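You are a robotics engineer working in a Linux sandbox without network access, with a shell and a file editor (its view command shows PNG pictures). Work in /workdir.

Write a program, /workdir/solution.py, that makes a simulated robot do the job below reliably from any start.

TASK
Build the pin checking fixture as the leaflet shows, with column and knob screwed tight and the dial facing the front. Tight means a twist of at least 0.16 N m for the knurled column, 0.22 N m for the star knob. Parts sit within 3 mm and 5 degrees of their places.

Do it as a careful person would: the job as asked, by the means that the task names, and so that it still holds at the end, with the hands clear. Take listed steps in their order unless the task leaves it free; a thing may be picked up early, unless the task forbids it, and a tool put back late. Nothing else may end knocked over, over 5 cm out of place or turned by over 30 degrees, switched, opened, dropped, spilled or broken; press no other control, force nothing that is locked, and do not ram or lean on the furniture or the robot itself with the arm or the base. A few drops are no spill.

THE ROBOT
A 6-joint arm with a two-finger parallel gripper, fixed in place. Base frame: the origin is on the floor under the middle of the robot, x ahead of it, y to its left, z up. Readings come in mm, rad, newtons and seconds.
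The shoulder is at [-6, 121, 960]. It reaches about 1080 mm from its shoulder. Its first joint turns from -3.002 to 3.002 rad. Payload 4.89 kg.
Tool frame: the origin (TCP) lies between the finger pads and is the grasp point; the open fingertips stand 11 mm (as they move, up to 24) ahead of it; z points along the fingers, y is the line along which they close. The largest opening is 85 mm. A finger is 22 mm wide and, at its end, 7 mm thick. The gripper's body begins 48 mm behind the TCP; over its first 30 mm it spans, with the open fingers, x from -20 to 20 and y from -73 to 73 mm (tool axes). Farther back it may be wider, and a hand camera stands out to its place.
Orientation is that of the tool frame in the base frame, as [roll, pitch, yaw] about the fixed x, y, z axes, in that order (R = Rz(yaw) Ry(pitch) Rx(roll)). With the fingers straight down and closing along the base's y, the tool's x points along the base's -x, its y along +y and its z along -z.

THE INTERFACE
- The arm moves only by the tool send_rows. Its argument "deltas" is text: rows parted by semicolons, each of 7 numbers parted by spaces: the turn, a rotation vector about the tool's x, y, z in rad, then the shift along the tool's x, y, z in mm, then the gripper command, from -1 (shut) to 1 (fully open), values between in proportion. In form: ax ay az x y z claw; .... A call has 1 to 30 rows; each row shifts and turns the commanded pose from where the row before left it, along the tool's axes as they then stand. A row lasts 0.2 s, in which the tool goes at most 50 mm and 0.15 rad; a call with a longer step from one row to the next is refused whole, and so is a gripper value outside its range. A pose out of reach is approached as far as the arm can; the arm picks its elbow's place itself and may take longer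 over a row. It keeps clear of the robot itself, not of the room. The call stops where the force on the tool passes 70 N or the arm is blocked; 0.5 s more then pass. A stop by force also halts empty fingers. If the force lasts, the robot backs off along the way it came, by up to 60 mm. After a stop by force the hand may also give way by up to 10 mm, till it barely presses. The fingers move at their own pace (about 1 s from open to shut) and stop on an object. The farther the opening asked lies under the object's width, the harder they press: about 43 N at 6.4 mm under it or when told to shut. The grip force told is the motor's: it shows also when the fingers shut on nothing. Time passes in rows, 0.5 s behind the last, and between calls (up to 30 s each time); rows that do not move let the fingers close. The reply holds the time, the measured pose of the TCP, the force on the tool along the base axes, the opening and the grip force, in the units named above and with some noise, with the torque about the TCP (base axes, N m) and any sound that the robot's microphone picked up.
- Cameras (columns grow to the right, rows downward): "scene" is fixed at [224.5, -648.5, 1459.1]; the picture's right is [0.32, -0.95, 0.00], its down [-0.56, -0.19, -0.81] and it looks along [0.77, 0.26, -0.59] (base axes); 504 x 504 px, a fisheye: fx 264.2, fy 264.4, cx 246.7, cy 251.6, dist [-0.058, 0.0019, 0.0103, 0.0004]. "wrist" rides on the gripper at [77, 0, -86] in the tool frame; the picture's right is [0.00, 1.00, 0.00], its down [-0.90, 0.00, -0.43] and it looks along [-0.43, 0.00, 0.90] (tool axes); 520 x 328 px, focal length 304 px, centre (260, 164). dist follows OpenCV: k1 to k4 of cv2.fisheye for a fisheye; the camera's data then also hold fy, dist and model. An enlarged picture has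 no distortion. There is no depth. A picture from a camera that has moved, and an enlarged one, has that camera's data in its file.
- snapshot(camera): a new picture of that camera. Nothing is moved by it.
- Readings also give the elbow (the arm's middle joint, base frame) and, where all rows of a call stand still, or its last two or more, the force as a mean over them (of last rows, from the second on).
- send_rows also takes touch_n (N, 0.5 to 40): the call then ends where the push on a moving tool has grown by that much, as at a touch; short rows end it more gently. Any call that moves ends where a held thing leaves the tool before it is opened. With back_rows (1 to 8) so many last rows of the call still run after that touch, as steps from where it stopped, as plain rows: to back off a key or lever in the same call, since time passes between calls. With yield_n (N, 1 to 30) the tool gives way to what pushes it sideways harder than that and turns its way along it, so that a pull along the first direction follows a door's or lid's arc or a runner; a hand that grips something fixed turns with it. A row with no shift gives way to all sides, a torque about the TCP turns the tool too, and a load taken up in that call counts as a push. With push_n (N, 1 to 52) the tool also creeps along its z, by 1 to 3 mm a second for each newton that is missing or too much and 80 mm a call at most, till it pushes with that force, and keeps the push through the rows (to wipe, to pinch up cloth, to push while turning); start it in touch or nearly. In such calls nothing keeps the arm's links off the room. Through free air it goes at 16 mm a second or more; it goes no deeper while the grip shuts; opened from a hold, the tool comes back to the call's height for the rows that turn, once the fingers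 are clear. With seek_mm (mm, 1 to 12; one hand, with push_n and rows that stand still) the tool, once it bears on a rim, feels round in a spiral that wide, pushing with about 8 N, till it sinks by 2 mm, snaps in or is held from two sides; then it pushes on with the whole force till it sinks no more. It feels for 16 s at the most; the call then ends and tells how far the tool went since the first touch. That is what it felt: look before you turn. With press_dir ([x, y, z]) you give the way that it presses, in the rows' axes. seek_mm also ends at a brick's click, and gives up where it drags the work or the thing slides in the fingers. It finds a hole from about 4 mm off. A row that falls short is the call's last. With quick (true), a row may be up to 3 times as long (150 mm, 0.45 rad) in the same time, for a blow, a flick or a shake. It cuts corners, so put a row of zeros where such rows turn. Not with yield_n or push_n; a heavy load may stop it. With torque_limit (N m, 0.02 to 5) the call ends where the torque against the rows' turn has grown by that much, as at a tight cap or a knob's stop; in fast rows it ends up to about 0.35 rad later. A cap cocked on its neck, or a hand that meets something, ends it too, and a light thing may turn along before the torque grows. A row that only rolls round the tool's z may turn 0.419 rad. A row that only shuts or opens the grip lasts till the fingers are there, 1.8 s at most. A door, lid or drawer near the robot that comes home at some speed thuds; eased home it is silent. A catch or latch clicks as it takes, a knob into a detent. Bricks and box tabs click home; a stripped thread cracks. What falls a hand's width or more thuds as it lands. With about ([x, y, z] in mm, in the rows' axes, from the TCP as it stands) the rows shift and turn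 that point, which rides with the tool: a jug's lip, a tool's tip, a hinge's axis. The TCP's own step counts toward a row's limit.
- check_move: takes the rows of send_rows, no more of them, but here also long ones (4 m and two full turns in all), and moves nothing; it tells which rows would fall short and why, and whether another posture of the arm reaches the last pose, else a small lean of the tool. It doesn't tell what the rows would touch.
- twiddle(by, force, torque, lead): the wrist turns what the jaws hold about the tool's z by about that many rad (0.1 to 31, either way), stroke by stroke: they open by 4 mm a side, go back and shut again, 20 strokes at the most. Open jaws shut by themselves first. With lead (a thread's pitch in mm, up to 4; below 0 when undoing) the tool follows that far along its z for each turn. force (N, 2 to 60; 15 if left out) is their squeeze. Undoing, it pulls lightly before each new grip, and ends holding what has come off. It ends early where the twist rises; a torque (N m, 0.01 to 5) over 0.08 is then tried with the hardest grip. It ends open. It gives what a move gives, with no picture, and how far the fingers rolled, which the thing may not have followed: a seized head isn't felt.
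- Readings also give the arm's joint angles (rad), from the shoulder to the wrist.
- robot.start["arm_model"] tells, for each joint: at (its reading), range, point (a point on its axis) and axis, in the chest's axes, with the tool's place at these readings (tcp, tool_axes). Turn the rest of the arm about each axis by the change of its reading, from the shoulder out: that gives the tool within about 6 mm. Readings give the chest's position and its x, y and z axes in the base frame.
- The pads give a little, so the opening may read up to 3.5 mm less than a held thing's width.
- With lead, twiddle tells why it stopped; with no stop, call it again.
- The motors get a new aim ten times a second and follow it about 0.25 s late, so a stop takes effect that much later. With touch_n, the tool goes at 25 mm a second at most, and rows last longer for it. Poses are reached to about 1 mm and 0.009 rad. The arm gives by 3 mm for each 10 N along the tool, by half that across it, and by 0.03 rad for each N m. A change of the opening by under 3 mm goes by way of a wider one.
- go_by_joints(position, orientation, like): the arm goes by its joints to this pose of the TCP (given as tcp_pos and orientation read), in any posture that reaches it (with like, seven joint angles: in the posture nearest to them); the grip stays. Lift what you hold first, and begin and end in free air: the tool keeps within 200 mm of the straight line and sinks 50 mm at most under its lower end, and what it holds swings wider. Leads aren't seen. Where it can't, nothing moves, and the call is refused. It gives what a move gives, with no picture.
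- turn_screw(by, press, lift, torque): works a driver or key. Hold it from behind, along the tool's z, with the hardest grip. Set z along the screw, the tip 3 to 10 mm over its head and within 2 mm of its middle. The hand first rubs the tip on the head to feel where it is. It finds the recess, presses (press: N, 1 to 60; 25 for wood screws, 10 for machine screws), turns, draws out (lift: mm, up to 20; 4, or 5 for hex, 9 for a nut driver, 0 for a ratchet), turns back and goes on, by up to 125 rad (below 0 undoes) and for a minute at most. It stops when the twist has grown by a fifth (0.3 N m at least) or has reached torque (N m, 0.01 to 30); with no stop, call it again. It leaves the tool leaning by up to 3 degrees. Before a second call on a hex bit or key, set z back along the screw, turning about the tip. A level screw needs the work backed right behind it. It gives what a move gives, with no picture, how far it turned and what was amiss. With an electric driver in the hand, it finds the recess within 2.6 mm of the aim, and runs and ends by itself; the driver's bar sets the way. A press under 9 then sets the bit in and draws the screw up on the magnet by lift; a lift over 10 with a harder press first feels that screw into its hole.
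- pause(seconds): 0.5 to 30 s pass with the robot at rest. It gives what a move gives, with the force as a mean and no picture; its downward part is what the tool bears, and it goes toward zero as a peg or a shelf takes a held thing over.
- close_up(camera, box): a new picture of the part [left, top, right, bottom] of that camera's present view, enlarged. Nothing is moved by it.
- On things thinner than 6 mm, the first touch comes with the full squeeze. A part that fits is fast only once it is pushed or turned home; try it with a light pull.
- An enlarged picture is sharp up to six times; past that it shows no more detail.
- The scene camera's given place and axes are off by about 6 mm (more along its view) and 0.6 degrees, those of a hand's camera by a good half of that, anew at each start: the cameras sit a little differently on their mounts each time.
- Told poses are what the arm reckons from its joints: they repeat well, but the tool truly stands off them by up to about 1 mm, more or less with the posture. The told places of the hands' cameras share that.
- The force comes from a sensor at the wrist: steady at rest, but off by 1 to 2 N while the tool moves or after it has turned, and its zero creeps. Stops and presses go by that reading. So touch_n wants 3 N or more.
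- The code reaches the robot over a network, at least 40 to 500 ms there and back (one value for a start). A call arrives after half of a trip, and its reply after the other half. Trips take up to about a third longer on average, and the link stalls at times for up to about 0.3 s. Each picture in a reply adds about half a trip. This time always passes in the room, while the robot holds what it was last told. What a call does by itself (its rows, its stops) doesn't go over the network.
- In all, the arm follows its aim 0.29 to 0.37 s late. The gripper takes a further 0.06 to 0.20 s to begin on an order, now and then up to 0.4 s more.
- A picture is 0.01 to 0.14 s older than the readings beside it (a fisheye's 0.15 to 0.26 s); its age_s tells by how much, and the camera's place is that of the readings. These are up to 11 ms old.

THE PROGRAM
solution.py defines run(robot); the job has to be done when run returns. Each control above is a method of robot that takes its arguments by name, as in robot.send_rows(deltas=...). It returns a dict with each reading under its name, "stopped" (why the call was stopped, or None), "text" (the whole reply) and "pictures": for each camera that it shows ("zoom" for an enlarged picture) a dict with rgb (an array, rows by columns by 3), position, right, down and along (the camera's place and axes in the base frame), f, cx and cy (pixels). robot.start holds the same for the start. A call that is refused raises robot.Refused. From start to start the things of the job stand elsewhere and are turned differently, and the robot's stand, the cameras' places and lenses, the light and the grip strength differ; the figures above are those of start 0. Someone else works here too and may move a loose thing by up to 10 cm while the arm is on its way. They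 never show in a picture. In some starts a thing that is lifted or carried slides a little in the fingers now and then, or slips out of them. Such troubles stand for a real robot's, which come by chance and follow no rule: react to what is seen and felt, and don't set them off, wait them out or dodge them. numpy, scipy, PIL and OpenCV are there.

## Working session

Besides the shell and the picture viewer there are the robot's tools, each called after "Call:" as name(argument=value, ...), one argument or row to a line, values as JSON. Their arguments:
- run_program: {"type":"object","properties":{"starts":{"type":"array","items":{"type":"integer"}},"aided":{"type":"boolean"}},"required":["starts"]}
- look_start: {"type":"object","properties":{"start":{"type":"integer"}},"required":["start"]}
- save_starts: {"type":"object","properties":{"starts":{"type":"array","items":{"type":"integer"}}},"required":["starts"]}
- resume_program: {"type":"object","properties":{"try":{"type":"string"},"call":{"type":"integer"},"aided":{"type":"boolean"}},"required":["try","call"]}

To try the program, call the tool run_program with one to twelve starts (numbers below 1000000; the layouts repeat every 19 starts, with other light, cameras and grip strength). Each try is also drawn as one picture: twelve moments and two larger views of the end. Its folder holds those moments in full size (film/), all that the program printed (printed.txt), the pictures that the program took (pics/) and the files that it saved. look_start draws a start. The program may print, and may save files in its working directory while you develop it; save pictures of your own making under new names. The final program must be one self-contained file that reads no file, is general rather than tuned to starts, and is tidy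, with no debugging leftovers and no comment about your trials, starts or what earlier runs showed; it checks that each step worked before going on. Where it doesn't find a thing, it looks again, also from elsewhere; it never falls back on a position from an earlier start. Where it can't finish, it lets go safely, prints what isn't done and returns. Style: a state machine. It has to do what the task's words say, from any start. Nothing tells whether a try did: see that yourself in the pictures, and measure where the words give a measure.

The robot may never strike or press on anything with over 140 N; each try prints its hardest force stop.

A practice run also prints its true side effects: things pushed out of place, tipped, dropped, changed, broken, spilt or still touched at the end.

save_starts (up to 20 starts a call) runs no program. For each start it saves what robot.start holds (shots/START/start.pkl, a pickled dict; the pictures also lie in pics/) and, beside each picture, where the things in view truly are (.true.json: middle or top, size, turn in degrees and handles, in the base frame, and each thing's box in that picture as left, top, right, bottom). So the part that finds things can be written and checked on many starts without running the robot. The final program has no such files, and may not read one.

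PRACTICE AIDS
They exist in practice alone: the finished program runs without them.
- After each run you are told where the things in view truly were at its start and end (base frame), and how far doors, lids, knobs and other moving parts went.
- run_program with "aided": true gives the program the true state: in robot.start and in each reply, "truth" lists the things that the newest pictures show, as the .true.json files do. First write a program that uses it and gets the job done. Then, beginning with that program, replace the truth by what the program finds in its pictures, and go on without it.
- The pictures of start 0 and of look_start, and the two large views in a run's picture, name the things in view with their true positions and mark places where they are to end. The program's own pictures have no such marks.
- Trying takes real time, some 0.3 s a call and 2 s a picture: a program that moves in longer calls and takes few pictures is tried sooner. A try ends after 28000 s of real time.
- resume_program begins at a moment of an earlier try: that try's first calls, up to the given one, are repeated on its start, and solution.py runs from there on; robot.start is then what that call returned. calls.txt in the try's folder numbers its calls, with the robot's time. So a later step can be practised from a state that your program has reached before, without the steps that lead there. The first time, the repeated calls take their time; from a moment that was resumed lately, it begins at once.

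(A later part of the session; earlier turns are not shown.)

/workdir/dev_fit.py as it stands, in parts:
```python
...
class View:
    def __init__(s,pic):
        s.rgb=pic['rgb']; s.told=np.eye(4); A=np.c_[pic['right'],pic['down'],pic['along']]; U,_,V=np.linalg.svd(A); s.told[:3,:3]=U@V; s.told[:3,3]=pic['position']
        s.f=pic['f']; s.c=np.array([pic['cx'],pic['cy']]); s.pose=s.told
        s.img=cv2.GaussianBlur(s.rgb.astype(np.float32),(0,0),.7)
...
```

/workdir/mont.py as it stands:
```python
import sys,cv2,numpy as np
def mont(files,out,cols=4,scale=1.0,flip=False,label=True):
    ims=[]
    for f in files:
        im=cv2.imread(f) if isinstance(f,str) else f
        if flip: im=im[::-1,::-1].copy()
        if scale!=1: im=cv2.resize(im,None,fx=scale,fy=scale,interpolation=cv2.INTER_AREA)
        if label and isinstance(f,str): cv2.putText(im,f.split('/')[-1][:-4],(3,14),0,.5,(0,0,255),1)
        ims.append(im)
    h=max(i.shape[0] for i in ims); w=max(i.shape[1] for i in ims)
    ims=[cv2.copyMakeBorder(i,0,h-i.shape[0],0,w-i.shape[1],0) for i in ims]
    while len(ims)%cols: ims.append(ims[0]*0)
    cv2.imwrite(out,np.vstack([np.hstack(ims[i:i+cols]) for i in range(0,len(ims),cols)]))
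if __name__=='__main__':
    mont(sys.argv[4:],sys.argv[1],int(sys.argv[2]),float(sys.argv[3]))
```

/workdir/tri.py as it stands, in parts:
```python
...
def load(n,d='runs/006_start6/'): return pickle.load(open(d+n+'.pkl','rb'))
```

View /workdir/pics/m.png

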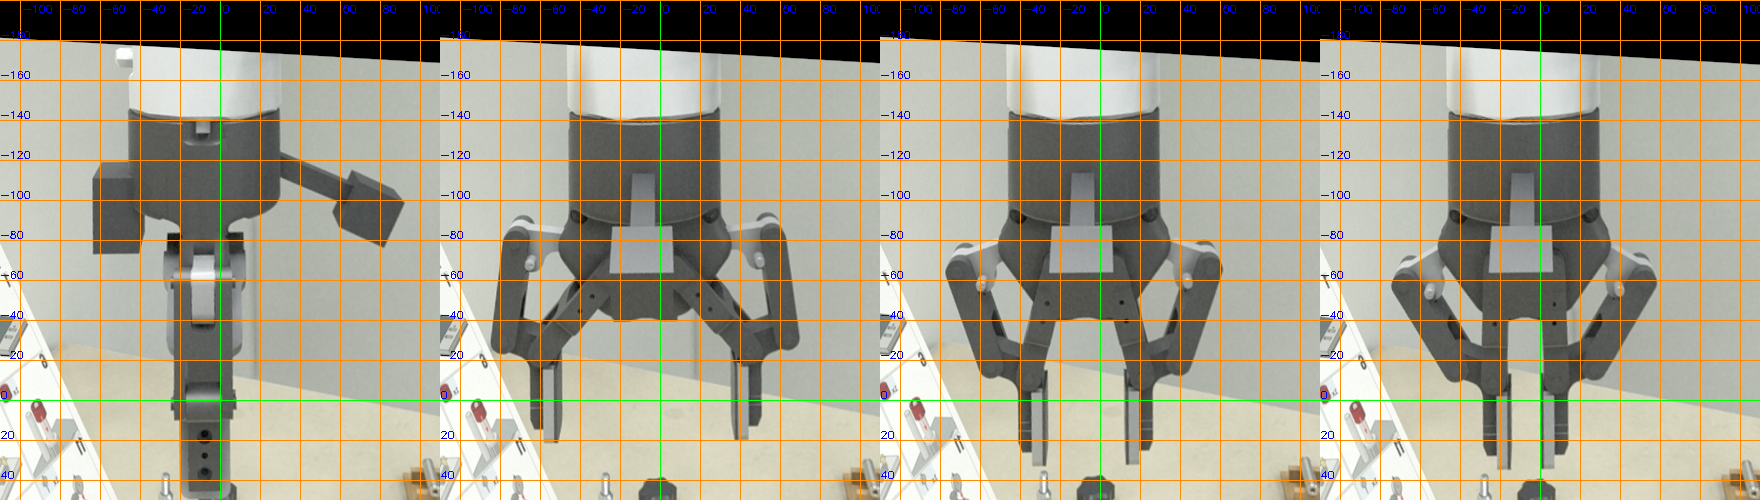

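```bash
cd /workdir
cat > src/a_geom.py <<'E'
import functools
import itertools
import math
from dataclasses import dataclass, field

import cv2
import numpy as np
from scipy.spatial import ConvexHull
from scipy.spatial.transform import Rotation

BENCH = 740.0
UP = np.array([0.0, 0.0, 1.0])
DEGREE = math.pi / 180
QUARTER = math.pi / 2


# ---------------------------------------------------------------- poses and shapes (mm, rad)

def shift(x=0.0, y=0.0, z=0.0):
    pose = np.eye(4)
    pose[:3, 3] = x, y, z
    return pose


def turn(x=0.0, y=0.0, z=0.0):
    """The pose that turns by a rotation vector."""
    pose = np.eye(4)
    pose[:3, :3] = cv2.Rodrigues(np.array([x, y, z], float))[0]
    return pose


def inverse(pose):
    result = np.eye(4)
    result[:3, :3] = pose[:3, :3].T
    result[:3, 3] = -pose[:3, :3].T @ pose[:3, 3]
    return result


def apply(pose, points):
    return np.asarray(points, float) @ pose[:3, :3].T + pose[:3, 3]


def turn_vector(pose):
    return Rotation.from_matrix(pose[:3, :3]).as_rotvec()


def heading(pose):
    return math.atan2(pose[1, 0], pose[0, 0])


def wrap(angle):
    return (angle + math.pi) % (2 * math.pi) - math.pi


def norm(vector):
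    return float(np.linalg.norm(vector))


def angle_between(a, b):
    return math.acos(np.clip(np.dot(a, b) / norm(a) / norm(b), -1, 1))


def all_round(count):
    return [wrap(2 * math.pi * k / count) for k in range(count)]


def circle(radius, x=0.0, y=0.0, z=0.0):
    angles = np.array(all_round(32))
    return np.c_[x + radius * np.cos(angles), y + radius * np.sin(angles), np.full(len(angles), float(z))]


def rectangle(width, depth, x=0.0, y=0.0, z=0.0):
    return np.array([[x + i * width / 2, y + j * depth / 2, z] for i, j in ((-1, -1), (1, -1), (1, 1), (-1, 1))])


def box(width, depth, bottom, top, x=0.0, y=0.0):
    return np.vstack([rectangle(width, depth, x, y, bottom), rectangle(width, depth, x, y, top)])


def prism(width, profile):
    """A convex (y, z) profile drawn out along x."""
    return np.array([[x, y, z] for x in (-width / 2, width / 2) for y, z in profile], float)


def cylinder(radius, bottom, top, chamfers=(0, 0), x=0.0, y=0.0):
    rings = {(radius - chamfers[0], bottom), (radius, bottom + chamfers[0]),
             (radius, top - chamfers[1]), (radius - chamfers[1], top)}
    return np.vstack([circle(r, x, y, z) for r, z in sorted(rings)])


def skin(piece, spacing):
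    """Points about `spacing` apart on the surface of a convex piece."""
    points = [piece]
    for a, b, c in piece[ConvexHull(piece).simplices]:
        steps = math.ceil(max(norm(a - b), norm(b - c), norm(c - a)) / spacing * 1.5)
        i, j = np.triu_indices(steps + 1)
        points.append(a + np.outer(i / steps, b - a) + np.outer((steps - j) / steps, c - a))
    points = np.vstack(points)
    return points[np.unique(np.round(points / spacing), axis=0, return_index=True)[1]]


class Shape:
    """A union of convex pieces. `loops` are (points, normal) of rims and borders that show on its faces;
    `studs` are pieces whose outline shows against the others."""

    def __init__(self, pieces, loops=(), studs=()):
        self.groups = [list(pieces)] + [[stud] for stud in studs]
        self.pieces = list(pieces) + list(studs)
        self.loops = list(loops)
        self.points = np.vstack(self.pieces)
        self.low, self.high = self.points.min(0), self.points.max(0)
        self.middle = (self.low + self.high) / 2
        self.radius = np.linalg.norm(self.points - self.middle, axis=1).max()

    @functools.cached_property
    def planes(self):
        return [np.unique(ConvexHull(piece).equations.round(4), axis=0) for piece in self.pieces]

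    @functools.cached_property
    def cloud(self):
        return np.vstack([skin(piece, 5) for piece in self.pieces])

    def distance(self, points):
        """A lower bound of each point's distance from the shape; below zero inside."""
        return np.min([(points @ p[:, :3].T + p[:, 3]).max(1) for p in self.planes], axis=0)

    def covers(self, points, eye, margin):
        """Which points the shape, grown by the margin, hides from the eye."""
        rays = eye - points
        rays /= np.linalg.norm(rays, axis=1, keepdims=True)
        near = np.linalg.norm(np.cross(self.middle - points, rays), axis=1) < self.radius + margin
        hidden = np.zeros(len(points), bool)
        for planes in self.planes if near.any() else ():
            slope = rays[near] @ planes[:, :3].T + 1e-9
            crossing = (margin - points[near] @ planes[:, :3].T - planes[:, 3]) / slope
            enters = np.where(slope < 0, crossing, 1.5).max(1)
            hidden[near] |= enters < np.where(slope > 0, crossing, np.inf).min(1)
        return hidden
E
cat > src/b_kinds.py <<'E'


# ---------------------------------------------------------------- the things of the job

@dataclass
class Grip:
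    """A way to hold a part. The frame's y is the closing line and its z the usual way in."""
    frame: np.ndarray
    width: float
    depth: float            # how far the fingertips usually pass the frame's origin
    patch: np.ndarray       # (x, z) points of the frame at which a pad can bear on the part
    leans: tuple = ()       # turns about the closing line with which the part may be fitted


@dataclass
class Kind:
    shape: Shape
    paint: str
    painted: list = None    # the pieces that bear the paint, if not all
    sides: int = 1          # how often it looks the same in a turn about its z; 0 if it is round
    rests: list = field(default_factory=lambda: [np.eye(4)])   # poses on a flat top, the usual one first
    grips: list = ()
    entry: float = 0.0      # the way from first touch at the fixture to its seat


DOWN = turn(y=math.pi)
LAID = turn(x=-QUARTER)


def on_top(*loops):
    return [(loop, UP) for loop in loops]


def resting(shape, attitude):
    return shift(z=-apply(attitude, shape.points)[:, 2].min()) @ attitude


def side_grips(bottom, top, tips, width, headings=all_round(24), breadth=0.0, leans=(0,)):
    """Grips from above on upright faces that run from bottom to top, with the fingertips at height `tips`."""
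    middle = (bottom + top) / 2
    patch = np.array(list(itertools.product(np.linspace(-breadth / 2, breadth / 2, 5 if breadth else 1),
                                            np.linspace(bottom - middle, top - middle, 17))))
    return [Grip(shift(z=middle) @ turn(z=angle) @ DOWN, width, middle - tips, patch, leans) for angle in headings]


def loose_part(shape, paint, grips, entry, attitudes, **more):
    return Kind(shape, paint, rests=[resting(shape, a) for a in attitudes], grips=grips, entry=entry, **more)


def make_kinds():
    upright, flipped = np.eye(4), turn(x=math.pi)
    along, across = (0, math.pi), (QUARTER, -QUARTER)

    def toppled(degrees):
        return turn(x=-degrees * DEGREE)

    base = Shape([box(147, 141, 0, 8), box(150, 144, 8, 24)],
                 on_top(circle(6.2, 0, 52, 24), circle(4.25, -33, -38, 24), rectangle(150, 0, 0, -12, 24),
                        rectangle(13.2, 37, 17, -38, 24), rectangle(13.2, 37, -17, -38, 24)),
                 [cylinder(4, 24, 38, (0, 1), y=20)])
    block = Shape([box(220, 60, 0, 26), box(66, 60, 26, 54, 77)],
                  on_top(circle(4.5, 76, 0, 54), circle(6.5, 10, 0, 26), circle(4.5, -35, 0, 26)))
    cradle = Shape([box(70, 50, 0, 5.5), box(8, 36, 5.5, 20, 18), box(8, 36, 5.5, 20, -18)])
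    board = prism(420, [(-96, 0), (-93, 0), (40, 265), (37, 265)])
    vee = Shape([prism(12, [(0, 0), (s * 18, 0), (s * 18, 26), (s * 7.2, 26), (0, 18.8)]) for s in (-1, 1)])
    stop = Shape([cylinder(4, 0, 11, (0.8, 0)), cylinder(7.5, 11, 49, (1, 1.1))])
    pin = Shape([cylinder(6, -24, 24, (0.8, 0.8))])
    column = Shape([cylinder(13, 0, 30), cylinder(7, 30, 69, (0, 3)), cylinder(4, 69, 86, (0, 1))])
    rod = Shape([cylinder(6, 0, 85, (1, 1))])
    sleeve = Shape([cylinder(12, 0, 20, (0.5, 0.5))])
    arm = Shape([box(27.8, 116.8, 0, 13.8)],
                on_top(circle(6.2, 0, -45, 13.8), circle(7.2, 0, 13.2, 13.8), circle(6.4, 0, 45.3, 13.8)))
    washer = Shape([cylinder(13, 0, 9, (0.4, 0.4))])
    knob = Shape([cylinder(11, 0, 11), cylinder(16.4, 11, 25, (0, 2.6))]
                 + [cylinder(6, 11, 25, (0, 2.6), 13.7 * math.cos(a), 13.7 * math.sin(a)) for a in all_round(6)])
    bush = Shape([cylinder(6, 0, 12, (0.8, 0)), cylinder(10, 12, 22, (0.5, 0.5))])

    facing = turn(x=QUARTER)
    face = apply(facing, cylinder(25.3, 11.9, 12))
    dial = Shape([apply(facing, cylinder(26, -8, 7)), apply(facing, cylinder(28, 7, 12, (0, 0.5))),
                  cylinder(6, -31.5, -25), cylinder(4, -54.5, -25, (1.5, 0)), cylinder(2, -78, -54, (1.2, 0)),
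                  cylinder(4, 25, 37, (0, 0.5))], [(apply(facing, circle(25.3, z=12)), np.array([0, -1, 0]))])
    bezel = np.c_[np.zeros(11), np.linspace(-2.5, 2.5, 11)]
    dial_grips = [Grip(facing @ shift(z=9.5) @ turn(z=angle) @ DOWN, 56, depth, bezel)
                  for angle in all_round(24) for depth in (10, 3)]

    return {
        'base': Kind(base, 'slate', [box(150, 84, 8, 24, y=30)]),
        'block': Kind(block, 'wood'),
        'cradle': Kind(cradle, 'wood', sides=2),
        'leaflet': Kind(Shape([board, box(420, 190, 0, 2)]), 'white', [board]),
        'vee': loose_part(vee, 'dark', side_grips(0, 22, 9, 12, across, 30) + side_grips(0, 26, 9, 36, along, 10),
                          6, [upright, turn(y=QUARTER), LAID, flipped], sides=2),
        'stop': loose_part(stop, 'yellow', side_grips(12, 48, 32.5, 15), 11, [upright, LAID, flipped],
                           painted=stop.pieces[1:], sides=0),
        'pin': loose_part(pin, 'steel', [], 3, [LAID], sides=0),
        'column': loose_part(column, 'steel', side_grips(0, 30, 17, 26) + side_grips(31, 66, 36, 14), 0,
                             [upright, toppled(96)], sides=0),
        'rod': loose_part(rod, 'steel', side_grips(1, 84, 52, 12), 16, [upright, LAID], sides=0),
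        'sleeve': loose_part(sleeve, 'red', side_grips(0.5, 19.5, 4, 24), 39, [upright, LAID], sides=0),
        'arm': loose_part(arm, 'blue', side_grips(0, 14, 2.5, 28, across, 40), 19, [upright, turn(y=QUARTER)]),
        'washer': loose_part(washer, 'dark', side_grips(0.5, 8.5, 1.5, 26), 5, [upright, LAID], sides=0),
        'knob': loose_part(knob, 'dark', side_grips(11, 22.5, 10, 35.5, all_round(6), 14), 0,
                           [upright, toppled(60), flipped], sides=6),
        'bush': loose_part(bush, 'yellow', side_grips(12.5, 21.5, 13.5, 20), 12, [upright, toppled(70), flipped],
                           sides=0),
        'dial': loose_part(dial, 'white', dial_grips, 22, [LAID, facing], painted=[face]),
    }


KINDS = make_kinds()


@dataclass(eq=False)
class Thing:
    name: str
    kind: Kind
    seat: np.ndarray = None     # where it belongs, in the frame of the fixture's base
    pose: np.ndarray = None     # where it is; None while that isn't known
    fitted: bool = False

    @property
    def body(self):
        return self.kind.shape, self.pose

    @property
    def middle(self):
        return apply(self.pose, self.kind.shape.middle)


def finger_reach(width):
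    """How far the fingertips stand ahead of the TCP at an opening."""
    return math.sqrt(57.5 ** 2 - (width / 2 - 5.5) ** 2) - 33


@functools.lru_cache(maxsize=None)
def hand(width):
    """The gripper at a whole number of mm of opening, in the tool frame: its fingers, and all behind them."""
    y, z = width / 2, finger_reach(width)
    fingers, rest = [], []
    for s in (-1, 1):
        fingers += [box(22, 7.5, z - 38, z, y=s * (y + 3.75)), box(16, 14.5, z - 34, z - 6, y=s * (y + 7.25))]
        rest += [prism(28, [(s * y, z - 33), (s * (y + 15), z - 31), (s * (y + 33), z - 40), (s * y, z - 50)]),
                 prism(40, [(s * y, z - 42), (s * (y + 33), z - 42), (s * 70, z - 90), (s * 66, -95), (s * 8, -80)])]
    rest += [box(40, 60, -80, -48), cylinder(40, -200, -78), box(22, 24, -120, -76, -47), box(38, 28, -116, -76, 83)]
    return Shape(fingers), Shape(rest)
E
cat > src/c_vision.py <<'E'


# ---------------------------------------------------------------- seeing

class Camera:
    """What has been learnt of the wrist camera: how it truly sits on its mount, and how it shows the bench."""

    def __init__(self):
        self.correction = np.eye(4)
        self.bench_tint = None

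    def learn_tint(self, views):
        """The bench's tint is the commonest one among bright, warm pixels."""
        tints = np.vstack([view.tints[::4, ::4].reshape(-1, 3) for view in views])
        tints = tints[(tints[:, 1] > 0.1) & (tints[:, 1] < 0.34) & (tints[:, 2] > 4.5), :2]
        centre = np.median(tints, axis=0)
        for reach in (0.06, 0.04, 0.03):
            centre = tints[np.linalg.norm(tints - centre, axis=1) < reach].mean(0)
        self.bench_tint = centre


PAINTS = {   # from log red/green, log green/blue and log brightness, each less the bench's
    'bare': lambda a, b, v: (abs(a) < 0.045) & (b > -0.06) & (b < 0.085) & (v > -0.6),
    'slate': lambda a, b, v: (a < -0.115) & (a > -0.32) & (b > -0.36) & (v > -1.3),
    'wood': lambda a, b, v: (a > 0.06) & (b > 0.05) & (b < 0.62) & (a < b + 0.15),
    'white': lambda a, b, v: (b < -0.08) & (a > -0.14) & (v > -0.05),
    'steel': lambda a, b, v: (b < -0.05) & (a > -0.14) & (b > -0.3),
    'yellow': lambda a, b, v: b > 0.42 + np.maximum(a - 0.15, 0),
    'red': lambda a, b, v: (a > 0.25) & (a > b + 0.2),
    'blue': lambda a, b, v: (b < -0.38) & (a < -0.2),
    'dark': lambda a, b, v: (v < -0.75) & (abs(a + 0.06) < 0.16) & (abs(b + 0.13) < 0.2),
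}


class View:
    """A picture of the wrist camera. `hand` lists the gripper's bodies as they stood when it was taken."""

    def __init__(self, camera, picture, hand_bodies):
        self.camera, self.hand = camera, hand_bodies
        self.image = cv2.GaussianBlur(picture['rgb'].astype(np.float32), (0, 0), 0.7)
        self.size = np.array(self.image.shape[1::-1])
        self.focal = picture['f']
        self.centre = np.array([picture['cx'], picture['cy']]) - 0.5
        self.told = shift(*picture['position'])
        axes = np.c_[picture['right'], picture['down'], picture['along']]
        self.told[:3, :3] = Rotation.from_matrix(axes).as_matrix()

    @property
    def pose(self):
        return self.told @ self.camera.correction

    @property
    def eye(self):
        return self.pose[:3, 3]

    @functools.cached_property
    def tints(self):
        smooth = cv2.GaussianBlur(self.image, (0, 0), 0.8) + 8
        red, green, blue = np.log(smooth).transpose(2, 0, 1)
        return np.dstack([red - green, green - blue, np.log(smooth.mean(2))])

    @functools.cached_property
    def paints(self):
        a, b = (self.tints[..., :2] - self.camera.bench_tint).transpose(2, 0, 1)
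        brightness = self.tints[..., 2]
        bench = (abs(a) < 0.03) & (abs(b) < 0.04)
        level = np.percentile(brightness[bench], 60) if bench.mean() > 0.03 else np.percentile(brightness, 90)
        return {name: test(a, b, brightness - level) for name, test in PAINTS.items()}

    def project(self, points):
        local = apply(inverse(self.pose), points)
        return self.centre + self.focal * local[..., :2] / np.maximum(local[..., 2:], 1)

    def at_height(self, pixels, height):
        """Where the pixels' rays meet a level plane."""
        slopes = (np.asarray(pixels, float) - self.centre) / self.focal
        rays = np.concatenate([slopes, np.ones_like(slopes[..., :1])], -1) @ self.pose[:3, :3].T
        return self.eye + rays * (height - self.eye[2]) / np.minimum(rays[..., 2:], -1e-3)

    def shows(self, pixels, border=3):
        return ((pixels > border) & (pixels < self.size - 1 - border)).all(-1)

    def painted(self, paint, pixels):
        columns, rows = np.clip(np.round(pixels), 0, self.size - 1).astype(int).T
        return self.paints[paint][rows, columns]

    def hides(self, points, bodies):
        """Which points lie behind the hand or behind one of the bodies."""
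        hidden = np.zeros(len(points), bool)
        for margin, group in ((0.6, self.hand), (0.2, bodies)):
            for shape, pose in group:
                local = inverse(pose)
                hidden |= shape.covers(apply(local, points), apply(local, self.eye), margin)
        return hidden

    def silhouette(self, pieces, pose):
        mask = np.zeros(self.image.shape[:2], np.uint8)
        for piece in pieces:
            corners = cv2.convexHull(np.clip(self.project(apply(pose, piece)), -9999, 9999).astype(np.float32))
            cv2.fillConvexPoly(mask, np.round(corners * 8).astype(np.int32), 1, shift=3)
        return mask.view(bool)


def pace(corners, pixels, step):
    """Points every few pixels along a closed line, with the line's normals in the picture."""
    sides = np.roll(pixels, -1, 0) - pixels
    lengths = np.maximum(np.hypot(*sides.T), 1e-6)
    marks = np.r_[0, np.cumsum(lengths)]
    places = np.arange(step / 2, marks[-1], max(step, marks[-1] / 2000))
    i = np.searchsorted(marks, places) - 1
    share = ((places - marks[i]) / lengths[i])[:, None]
    return corners[i] + share * (np.roll(corners, -1, 0) - corners)[i], sides[i, ::-1] * [1, -1] / lengths[i, None]


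def outline(pieces, pose, view, step):
    """Points on the outline of a union of pieces, with outward normals in the picture."""
    hulls = []
    for piece in pieces:
        corners = apply(pose, piece)
        pixels = view.project(corners)
        order = cv2.convexHull(pixels.astype(np.float32), returnPoints=False)[:, 0]
        hulls.append((corners[order], pixels[order]))
    found = []
    for k, hull in enumerate(hulls):
        points, normals = pace(*hull, step)
        beside = view.project(points) + normals
        free = np.ones(len(points), bool)
        for _, pixels in hulls[:k] + hulls[k + 1:]:
            outward = (np.roll(pixels, -1, 0) - pixels)[:, ::-1] * [1, -1]
            free &= (beside @ outward.T > (pixels * outward).sum(1)).any(1)
        found.append((points[free], normals[free]))
    return [np.vstack(column) for column in zip(*found)]


class Edges:
    """The edges that a body should show in a view, and the picture's contrast across each of them."""

    def __init__(self, view, body, others, reach):
        shape, pose = body
        self.scale = view.focal / norm(apply(pose, shape.middle) - view.eye)
        self.reach = float(np.clip(math.ceil(reach * self.scale), 3, 90))
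        step = np.clip(shape.radius * self.scale / 25, 2, 6)
        found = [outline(group, pose, view, step) for group in shape.groups]
        for points, normal in shape.loops:
            corners = apply(pose, points)
            if angle_between(view.eye - corners.mean(0), pose[:3, :3] @ normal) < 70 * DEGREE:
                points, normals = pace(corners, view.project(corners), step)
                open_to_view = ~shape.covers(apply(inverse(pose), points), apply(inverse(pose), view.eye), -0.1)
                found.append((points[open_to_view], normals[open_to_view]))
        points, normals = (np.vstack(column) for column in zip(*found))
        seen = view.shows(view.project(points))
        seen[seen] = ~view.hides(points[seen], others)
        self.view, self.share_seen = view, seen.mean() if len(seen) else 0.0
        self.points, self.normals = points[seen], normals[seen]
        self.offsets = np.arange(-self.reach, self.reach + 0.1, 0.5)

    @functools.cached_property
    def contrast(self):
        offsets = np.arange(-self.reach - 1, self.reach + 1.1, 0.5)
        lines = self.view.project(self.points)[:, None] + offsets[:, None] * self.normals[:, None]
        tangents = self.normals[:, None, ::-1] * [1, -1]
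        colours = sum(cv2.remap(self.view.image, (lines + k * tangents).astype(np.float32), None, cv2.INTER_LINEAR,
                                borderMode=cv2.BORDER_REPLICATE) for k in (-1.2, 0, 1.2)) / 3
        return np.linalg.norm(colours[:, 4:] - colours[:, :-4], axis=2) / 2

    @functools.cached_property
    def peaks(self):
        """The strength, from 0 to 1, of each crest of the contrast; 0 beside the crests."""
        c = self.contrast
        crest = np.pad((c[:, 1:-1] >= c[:, 2:]) & (c[:, 1:-1] > c[:, :-2]), ((0, 0), (1, 1)))
        return crest * np.clip((c - 2) / (c + 3), 0, 1)

    def nearest(self):
        """For each point, the offset in pixels of its likeliest edge, and that edge's strength."""
        k = (self.peaks * np.exp(-(self.offsets / self.reach) ** 2)).argmax(1).clip(1, len(self.offsets) - 2)
        rows = np.arange(len(k))
        before, peak, after = (self.contrast[rows, k + i] for i in (-1, 0, 1))
        vertex = 0.25 * (before - after) / np.minimum(before - 2 * peak + after, -1e-3)
        return self.offsets[k] + vertex.clip(-0.5, 0.5), self.peaks[rows, k]

    def slopes(self, frame):
        """Pixels across each edge for small shifts along, and turns about, the axes of a frame."""
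        camera = self.view.pose
        local = apply(inverse(camera), self.points)
        pull = np.c_[self.normals, -(self.normals * local[:, :2]).sum(1) / local[:, 2]] * self.view.focal / local[:, 2:]
        pull = pull @ camera[:3, :3].T @ frame[:3, :3]
        return np.c_[pull, np.cross(apply(inverse(frame), self.points), pull)]


def edges_of(bodies, views, others, reach):
    edges = [Edges(view, body, list(others) + [b for b in bodies if b is not body], reach)
             for view in views for body in bodies
             if view.shows(view.project(apply(body[1], body[0].middle)), -body[0].radius * view.focal / 150)]
    return [e for e in edges if len(e.points) > 4]


def robust_step(slopes, edges, spread, so_far):
    """The change of the unknowns that best brings the edges onto those of the picture."""
    offsets, strength = (np.concatenate(column) for column in zip(*(e.nearest() for e in edges)))
    step = np.zeros(len(spread))
    for tolerance in (2, 1.3, 0.9, 0.7):
        weights = strength / (1 + ((slopes @ step - offsets) / tolerance) ** 2) / 8
        stiffness = slopes.T @ (slopes * weights[:, None]) + np.diag(spread ** -2.0)
        step = np.linalg.solve(stiffness, slopes.T @ (weights * offsets) - so_far / spread ** 2)
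    return step


def best_jump(slopes, edges, spread):
    """The change, out of a grid over the spread, that brings most edges near an edge of the picture."""
    reach = np.abs(slopes).mean(0) * spread
    counts = np.ceil(reach / 0.7) * (reach > 0.3)
    while np.prod(2 * counts + 1) > 3000:
        counts[counts.argmax()] -= 1
    jumps = np.stack(np.meshgrid(*(np.linspace(-s, s, int(2 * n + 1)) * (n > 0) for s, n in zip(spread, counts))), -1)
    jumps = jumps.reshape(-1, len(spread))
    blur = max(1.0, (reach / np.maximum(counts, 1)).max())
    score, first = np.zeros(len(jumps)), 0
    for e in edges:
        size = 2 * round(blur) + 1
        strength = cv2.blur(cv2.dilate(e.peaks.astype(np.float32), np.ones((1, size))), (size, 1))
        places = np.round((jumps @ slopes[first:first + len(strength)].T + e.reach) * 2).astype(int)
        score += strength[np.arange(len(strength)), places.clip(0, len(e.offsets) - 1)].sum(1)
        first += len(strength)
    return jumps[(score * (1 - 0.02 * ((jumps / spread) ** 2).sum(1))).argmax()]


@dataclass
class Match:
    pose: np.ndarray
    support: float = 0.0    # the share of its visible edges that the pictures bear out
    seen: float = 0.0       # the largest share of its edges that any of the pictures could show


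def support(bodies, views, others):
    edges = edges_of(bodies, views, others, 0)
    if not edges:
        return 0.0, 0.0
    hits = [(abs(offset) < max(1.3, 0.35 * e.scale)) * np.minimum(strength / 0.4, 1)
            for e in edges for offset, strength in [e.nearest()]]
    return float(np.concatenate(hits).mean()), max(e.share_seen for e in edges)


def match(shape, pose, views, others, spread, frame=None, riders=()):
    """Fits a shape to the edges in the views. `spread` bounds the search: shifts along and turns about the axes
    of `frame` (level axes at the shape's middle, if none is given). `riders` are bodies that move with it."""
    frame = shift(*apply(pose, shape.middle)) if frame is None else frame
    spread = np.maximum(np.array(spread, float), 1e-5)
    lever = np.r_[np.ones(3), np.full(3, shape.radius)]
    change = np.zeros(6)

    def moved():
        motion = frame @ shift(*change[:3]) @ turn(*change[3:]) @ inverse(frame)
        return [(s, motion @ p) for s, p in [(shape, pose), *riders]]

    for share in (1, 0.35, 0, 0, 0):
        edges = edges_of(moved(), views, others, max(norm(spread * lever) * share, 0.6))
        if not edges:
            return Match(pose)
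        slopes = np.vstack([e.slopes(frame) for e in edges])
        change += best_jump(slopes, edges, spread * share) if share else robust_step(slopes, edges, spread, change)
    return Match(moved()[0][1], *support(moved(), views, others))


def level(distance, degrees=0.0, height=0.0):
    """The spread of a thing that stays level."""
    return distance, distance, height, 0, 0, degrees * DEGREE


def calibrate(camera, thing, views, others):
    """Finds how the camera truly sits, and with it the thing's pose, from views of it from all round."""
    spread = np.array([3, 3, 0.05, 0.001, 0.001, 0.05] + [3] * 3 + [0.006] * 3)
    change, pose, correction = np.zeros(12), thing.pose, camera.correction
    for reach in (9, 6, 4, 2.5, 1.5, 1, 0, 0):
        edges = edges_of([thing.body], views, others, reach)
        slopes = np.vstack([np.c_[e.slopes(thing.pose), -e.slopes(e.view.pose)] for e in edges])
        change += robust_step(slopes, edges, spread, change)
        thing.pose = pose @ shift(*change[:3]) @ turn(*change[3:6])
        camera.correction = correction @ shift(*change[6:9]) @ turn(*change[9:])
    return support([thing.body], views, others)[0]


def paint_share(kind, pose, views, others):
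    """The share of a kind's outline that has its paint just inside."""
    inside = []
    for view in views:
        points, normals = outline(kind.painted or kind.shape.pieces, pose, view, 3)
        pixels = view.project(points) - normals * max(2.5, 1.5 * view.focal / norm(pose[:3, 3] - view.eye))
        seen = view.shows(pixels)
        seen[seen] = ~view.hides(points[seen], others)
        inside += list(view.painted(kind.paint, pixels[seen]))
    return float(np.mean(inside)) if inside else 0.0


def blobs(view, paint, others):
    """Masks of the patches of a paint. Steel and black patches count only where no known body explains them."""
    mask = view.paints[paint].copy()
    if paint in ('steel', 'dark', 'white'):
        for shape, pose in view.hand:
            mask &= ~cv2.dilate(view.silhouette(shape.pieces, pose).view(np.uint8), np.ones((7, 7))).view(bool)
    if paint == 'steel':
        for shape, pose in others:
            mask &= ~cv2.dilate(view.silhouette(shape.pieces, pose).view(np.uint8), np.ones((7, 7))).view(bool)
    mask = cv2.morphologyEx(mask.view(np.uint8), cv2.MORPH_OPEN, np.ones((2, 2)))
    mask = cv2.morphologyEx(mask, cv2.MORPH_CLOSE, np.ones((9, 9) if paint == 'steel' else (3, 3)))
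    for contour in cv2.findContours(mask, cv2.RETR_EXTERNAL, cv2.CHAIN_APPROX_SIMPLE)[0]:
        if cv2.contourArea(contour) > 25:
            yield cv2.drawContours(np.zeros_like(mask), [contour], 0, 1, -1).view(bool)


def guesses(kind, rest, height, view, blob):
    """The poses of a kind, resting at a height, that best cover a blob; with how well each does."""
    pieces = kind.painted or kind.shape.pieces
    corners = apply(rest, np.vstack(pieces))
    middle = (corners.min(0) + corners.max(0)) / 2
    target = np.argwhere(blob).mean(0)[::-1]
    standing = abs(rest[2, 2]) > 0.99
    count = 1 if standing and kind.sides == 0 else 36 // (kind.sides if standing else 1)
    area, found = blob.sum(), []
    for k in range(count):
        attitude = turn(z=k * 10 * DEGREE)
        pose = shift(*view.at_height(target, height + middle[2])) @ attitude @ shift(*-middle) @ rest
        mask = view.silhouette(pieces, pose)
        covered = np.count_nonzero(mask)
        if not 0.2 < area / max(covered, 1) < 3:
            if k > 1 and not found:
                break
            continue
        overlap = np.count_nonzero(mask & blob) / np.count_nonzero(mask | blob)
        whole = view.silhouette(kind.shape.pieces, pose) if kind.painted else mask
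        found.append((overlap - 2 * view.paints['bare'][whole].mean() * bool(kind.painted), overlap, pose))
    return [(overlap, pose) for _, overlap, pose in sorted(found, key=lambda f: -f[0])[:4] if overlap > 0.25]
E
cat > src/d_world.py <<'E'


# ---------------------------------------------------------------- what lies where

class World:
    """The things on the bench, and how they are found in pictures."""

    def __init__(self):
        def thing(name, kind, seat=None):
            return Thing(name, KINDS[kind], seat)

        self.base, self.block, self.cradle, self.leaflet = (thing(n, n) for n in ('base', 'block', 'cradle', 'leaflet'))
        self.parts = [
            thing('left vee block', 'vee', shift(-17, -38, 18)),
            thing('right vee block', 'vee', shift(17, -38, 18)),
            thing('end stop', 'stop', shift(-33, -38, 13)),
            thing('reference pin', 'pin', shift(0, -38, 45.3) @ turn(y=QUARTER)),
            thing('knurled column', 'column', shift(0, 20, 24)),
            thing('guide rod', 'rod', shift(0, 52, 8)),
            thing('height sleeve', 'sleeve', shift(0, 20, 54)),
            thing('gauge arm', 'arm', shift(0, 6.8, 74)),
            thing('thick washer', 'washer', shift(0, 20, 88)),
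            thing('star knob', 'knob', shift(0, 20, 97)),
            thing('brass bush', 'bush', shift(0, -38, 76)),
            thing('dial gauge', 'dial', shift(0, -38, 129.5)),
        ]
        self.things = [self.base, self.block, self.cradle, self.leaflet] + self.parts
        self.holders = {'guide rod': (self.block, shift(-80, 0, 6)),
                        'reference pin': (self.cradle, shift(z=23.4) @ turn(y=QUARTER))}
        self.grid = np.stack(np.meshgrid(np.arange(200, 1200, 5.0), np.arange(-500, 900, 5.0), [BENCH],
                                         indexing='ij'), -1)[:, :, 0]
        self.bare = np.zeros(self.grid.shape[:2], bool)
        self.border = None

    def bodies(self, *without):
        return [thing.body for thing in self.things if thing.pose is not None and thing not in without]

    def map_bench(self, views):
        """Notes where the views show bare bench; the bench's border is drawn round that."""
        for view in views:
            pixels = view.project(self.grid)
            seen = view.shows(pixels)
            self.bare[seen] |= view.painted('bare', pixels[seen])
        solid = cv2.morphologyEx(self.bare.view(np.uint8), cv2.MORPH_OPEN, np.ones((7, 7)))
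        _, labels, stats, _ = cv2.connectedComponentsWithStats(solid)
        top = labels == 1 + stats[1:, cv2.CC_STAT_AREA].argmax()
        self.border = cv2.convexHull(self.grid[top][:, :2].astype(np.float32))

    def inside_border(self, point):
        """How far a point lies inside the bench's border."""
        return cv2.pointPolygonTest(self.border, (float(point[0]), float(point[1])), True)

    def heights_near(self, point, thing):
        """The heights of the flat tops near a point on which the thing could rest."""
        heights = {BENCH}
        for shape, pose in self.bodies(thing, self.leaflet) if thing.kind.grips else ():
            if shape.radius > 50 and shape.distance(apply(inverse(pose), [point]))[0] < 30:
                heights |= {round(apply(pose, piece)[:, 2].max()) for piece in shape.groups[0]}
        return heights

    def could_rest(self, thing, pose):
        """Whether the thing would be borne there, without lying inside another."""
        cloud = apply(pose, thing.kind.shape.cloud)
        foot = np.r_[apply(pose, thing.kind.shape.middle)[:2], cloud[:, 2].min()]
        borne = foot[2] < BENCH + 3 and self.inside_border(foot) > -10
        for shape, other in self.bodies(thing):
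            local = inverse(other)
            if (shape.distance(apply(local, cloud)) < -4).mean() > 0.08:
                return False
            borne |= shape.distance(apply(local, [foot]))[0] < 3
        return borne

    def judge(self, thing, pose, views, spread):
        """Fits the thing near a pose; the match's support is lessened where the paint is wrong."""
        others = self.bodies(thing)
        found = match(thing.kind.shape, pose, views, others, spread)
        if found.support > 0.4:
            enough = 0.25 if thing.kind.paint == 'steel' else 0.55
            found.support *= min(1.0, paint_share(thing.kind, found.pose, views, others) / enough)
        return found

    def candidates(self, thing, views, rests):
        """Poses that the thing's paint suggests in the views, the likeliest first."""
        found = []
        if thing.name in self.holders:
            holder, place = self.holders[thing.name]
            found += [(1.0, holder.pose @ place)] if holder.pose is not None else []
        others = self.bodies(thing)
        taken = [t.middle for t in self.things if t is not thing and t.pose is not None
                 and t.kind.paint == thing.kind.paint]
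        for view in views:
            for blob in blobs(view, thing.kind.paint, others):
                pixel = np.argwhere(blob).mean(0)[::-1]
                spot = view.at_height(pixel, BENCH + 10)
                if self.inside_border(spot) < -40 or any(
                        norm(view.project(middle) - pixel) < 6 * view.focal / norm(spot - view.eye) for middle in taken):
                    continue
                for rest, height in itertools.product(rests, self.heights_near(spot, thing)):
                    found += [g for g in guesses(thing.kind, rest, height, view, blob)]
        return [pose for _, pose in sorted(found, key=lambda f: -f[0])]

    def search(self, thing, views, rests):
        """Looks for a thing anywhere in the views, and notes its pose if it is there."""
        shape, best, tried = thing.kind.shape, Match(None), []
        spread = level(4 + shape.radius / 7, 9)
        for pose in self.candidates(thing, views, rests):
            marks = apply(pose, [shape.low, shape.high])
            if any(abs(marks - old).max() < 4 for old in tried):
                continue
            tried.append(marks)
            found = self.judge(thing, pose, views, spread)
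            held = thing.name in self.holders and len(tried) == 1
            if found.support > best.support and found.seen > 0.35 and (held or self.could_rest(thing, found.pose)):
                best = found
            if best.support > 0.9 or len(tried) >= 24:
                break
        if best.support > 0.6:
            thing.pose = best.pose
        return best
E
cat > dev.py <<'E'
import glob,pickle,time,sys,os
for f in sorted(glob.glob('/workdir/src/[a-y]_*.py')): exec(compile(open(f).read(),f,'exec'))
from mont import mont
np.set_printoptions(precision=2,suppress=True,linewidth=170)
def sv(s): return pickle.load(open(f'/workdir/runs/{"007" if s<10 else "008"}_start{s}/survey.pkl','rb'))
def mkview(cam,p,w=85):
    T=shift(*p['tcp']); T[:3,:3]=p['R']; v=View(cam,p,[(s,T) for s in hand(round(p.get('w',w)))]); v.rgb=p['rgb']; return v
def draw(v,bodies,im=None,col=(0,255,0)):
    im=v.rgb[:,:,::-1].copy() if im is None else im
    for e in edges_of(bodies,[v],[],0):
        for a in np.round(v.project(e.points)).astype(int): im[a[1],a[0]]=col
    return im
E
cat > t_survey.py <<'E'
from dev import *
from multiprocessing import Pool
def one(s):
    pics=sv(s); cam=Camera(); views=[mkview(cam,p) for p in pics]; cam.learn_tint(views); w=World(); w.map_bench(views)
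    truth={(t['name'],tuple(t['centre'])):t for p in pics for t in p['truth']}; out=[]; t0=time.time()
    order=[w.base,w.block,w.cradle]+sorted(w.parts,key=lambda t:(t.kind.paint=='steel',-t.kind.shape.radius))
    for t in order:
        m=w.search(t,views,t.kind.rests[:1])
        c=[x for x in truth.values() if x['name'].split()[-1]==t.name.split()[-1] and ('vee' in x['name'])==('vee' in t.name)]
        if m.pose is None: out.append('%s:none%s'%(t.name,'' if c else '(unseen)')); continue
        mid=apply(m.pose,t.kind.shape.middle); x=min(c,key=lambda x:norm(mid-x['centre'])) if c else None
        d=norm(mid-x['centre']) if c else -1
        dy=0
        if c and t.kind.sides and d<8: dy=abs(wrap((heading(m.pose)-x['yaw']*DEGREE)*t.kind.sides))/t.kind.sides/DEGREE
        if (not 0<=d<7) or m.support<.75 or dy>4: out.append('%s: s=%.2f seen=%.2f d=%.0f dy=%.0f'%(t.name,m.support,m.seen,d,dy))
    return '%d %.0fs '%(s,time.time()-t0)+' | '.join(out)
cv2.setNumThreads(1)
with Pool(2) as p:
    for r in p.imap(one,[int(a) for a in sys.argv[1:]] or range(19)): print(r,flush=True)
E
export OMP_NUM_THREADS=1 OPENBLAS_NUM_THREADS=1; python3 t_survey.py
```

```text
0 2s base:none | block:none | cradle:none | gauge arm:none | dial gauge:none | end stop:none | left vee block:none | right vee block:none | star knob:none | height sleeve:none | brass bush:none | thick washer:none | knurled column:none | guide rod:none | reference pin:none
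1 1s base:none | block:none | cradle:none | gauge arm:none | dial gauge:none | end stop:none | left vee block:none | right vee block:none | star knob:none | height sleeve:none | brass bush:none | thick washer:none | knurled column:none | guide rod:none | reference pin:none
2 1s base:none | block:none | cradle:none | gauge arm:none | dial gauge:none | end stop:none | left vee block:none | right vee block:none | star knob:none | height sleeve:none | brass bush:none | thick washer:none | knurled column:none | guide rod:none | reference pin:none
3 2s base:none | block:none | cradle:none | gauge arm:none | dial gauge:none | end stop:none | left vee block:none | right vee block:none | star knob:none | height sleeve:none | brass bush:none | thick washer:none | knurled column:none | guide rod:none | reference pin:none
4 2s base:none | block:none | cradle:none | gauge arm:none | dial gauge:none | end stop:none | left vee block:none | right vee block:none | star knob:none | height sleeve:none | brass bush:none | thick washer:none | knurled column:none | guide rod:none | reference pin:none
5 1s base:none | block:none | cradle:none | gauge arm:none | dial gauge:none | end stop:none | left vee block:none | right vee block:none | star knob:none | height sleeve:none | brass bush:none | thick washer:none | knurled column:none | guide rod:none | reference pin:none
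6 2s base:none | block:none | cradle:none | gauge arm:none | dial gauge:none | end stop:none | left vee block:none | right vee block:none | star knob:none | height sleeve:none | brass bush:none | thick washer:none | knurled column:none | guide rod:none | reference pin:none
7 2s base:none | block:none | cradle:none | gauge arm:none | dial gauge:none | end stop:none | left vee block:none | right vee block:none | star knob:none | height sleeve:none | brass bush:none | thick washer:none | knurled column:none | guide rod:none | reference pin:none
8 1s base:none | block:none | cradle:none | gauge arm:none | dial gauge:none | end stop:none | left vee block:none | right vee block:none | star knob:none | height sleeve:none | brass bush:none | thick washer:none | knurled column:none | guide rod:none | reference pin:none
9 2s base:none | block:none | cradle:none | gauge arm:none | dial gauge:none | end stop:none | left vee block:none | right vee block:none | star knob:none | height sleeve:none | brass bush:none | thick washer:none | knurled column:none | guide rod:none | reference pin:none
10 1s base:none | block:none(unseen) | cradle:none | gauge arm:none | dial gauge:none | end stop:none | left vee block:none | right vee block:none | star knob:none | height sleeve:none | brass bush:none | thick washer:none | knurled column:none | guide rod:none | reference pin:none
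11 2s base:none | block:none | cradle:none | gauge arm:none | dial gauge:none | end stop:none | left vee block:none | right vee block:none | star knob:none | height sleeve:none | brass bush:none | thick washer:none | knurled column:none | guide rod:none | reference pin:none
12 2s base:none | block:none | cradle:none | gauge arm:none | dial gauge:none | end stop:none | left vee block:none | right vee block:none | star knob:none | height sleeve:none | brass bush:none | thick washer:none | knurled column:none | guide rod:none | reference pin:none
13 1s base:none | block:none | cradle:none | gauge arm:none | dial gauge:none | end stop:none | left vee block:none | right vee block:none | star knob:none | height sleeve:none | brass bush:none | thick washer:none | knurled column:none | guide rod:none | reference pin:none
14 2s base:none | block:none | cradle:none | gauge arm:none | dial gauge:none | end stop:none | left vee block:none | right vee block:none | star knob:none | height sleeve:none | brass bush:none | thick washer:none | knurled column:none | guide rod:none | reference pin:none
15 2s base:none | block:none | cradle:none | gauge arm:none | dial gauge:none | end stop:none | left vee block:none | right vee block:none | star knob:none | height sleeve:none | brass bush:none | thick washer:none | knurled column:none | guide rod:none | reference pin:none
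16 2s base:none | block:none | cradle:none | gauge arm:none | dial gauge:none | end stop:none | left vee block:none | right vee block:none | star knob:none | height sleeve:none | brass bush:none | thick washer:none | knurled column:none | guide rod:none | reference pin:none
17 3s base:none | block:none | cradle:none | gauge arm:none | dial gauge:none | end stop:none | left vee block:none | right vee block:none | star knob:none | height sleeve:none | brass bush:none | thick washer:none | knurled column:none | guide rod:none | reference pin:none
18 2s base:none | block:none | cradle:none | gauge arm:none | dial gauge:none | end stop:none | left vee block:none | right vee block:none | star knob:none | height sleeve:none | brass bush:none | thick washer:none | knurled column:none | guide rod:none | reference pin:none
```

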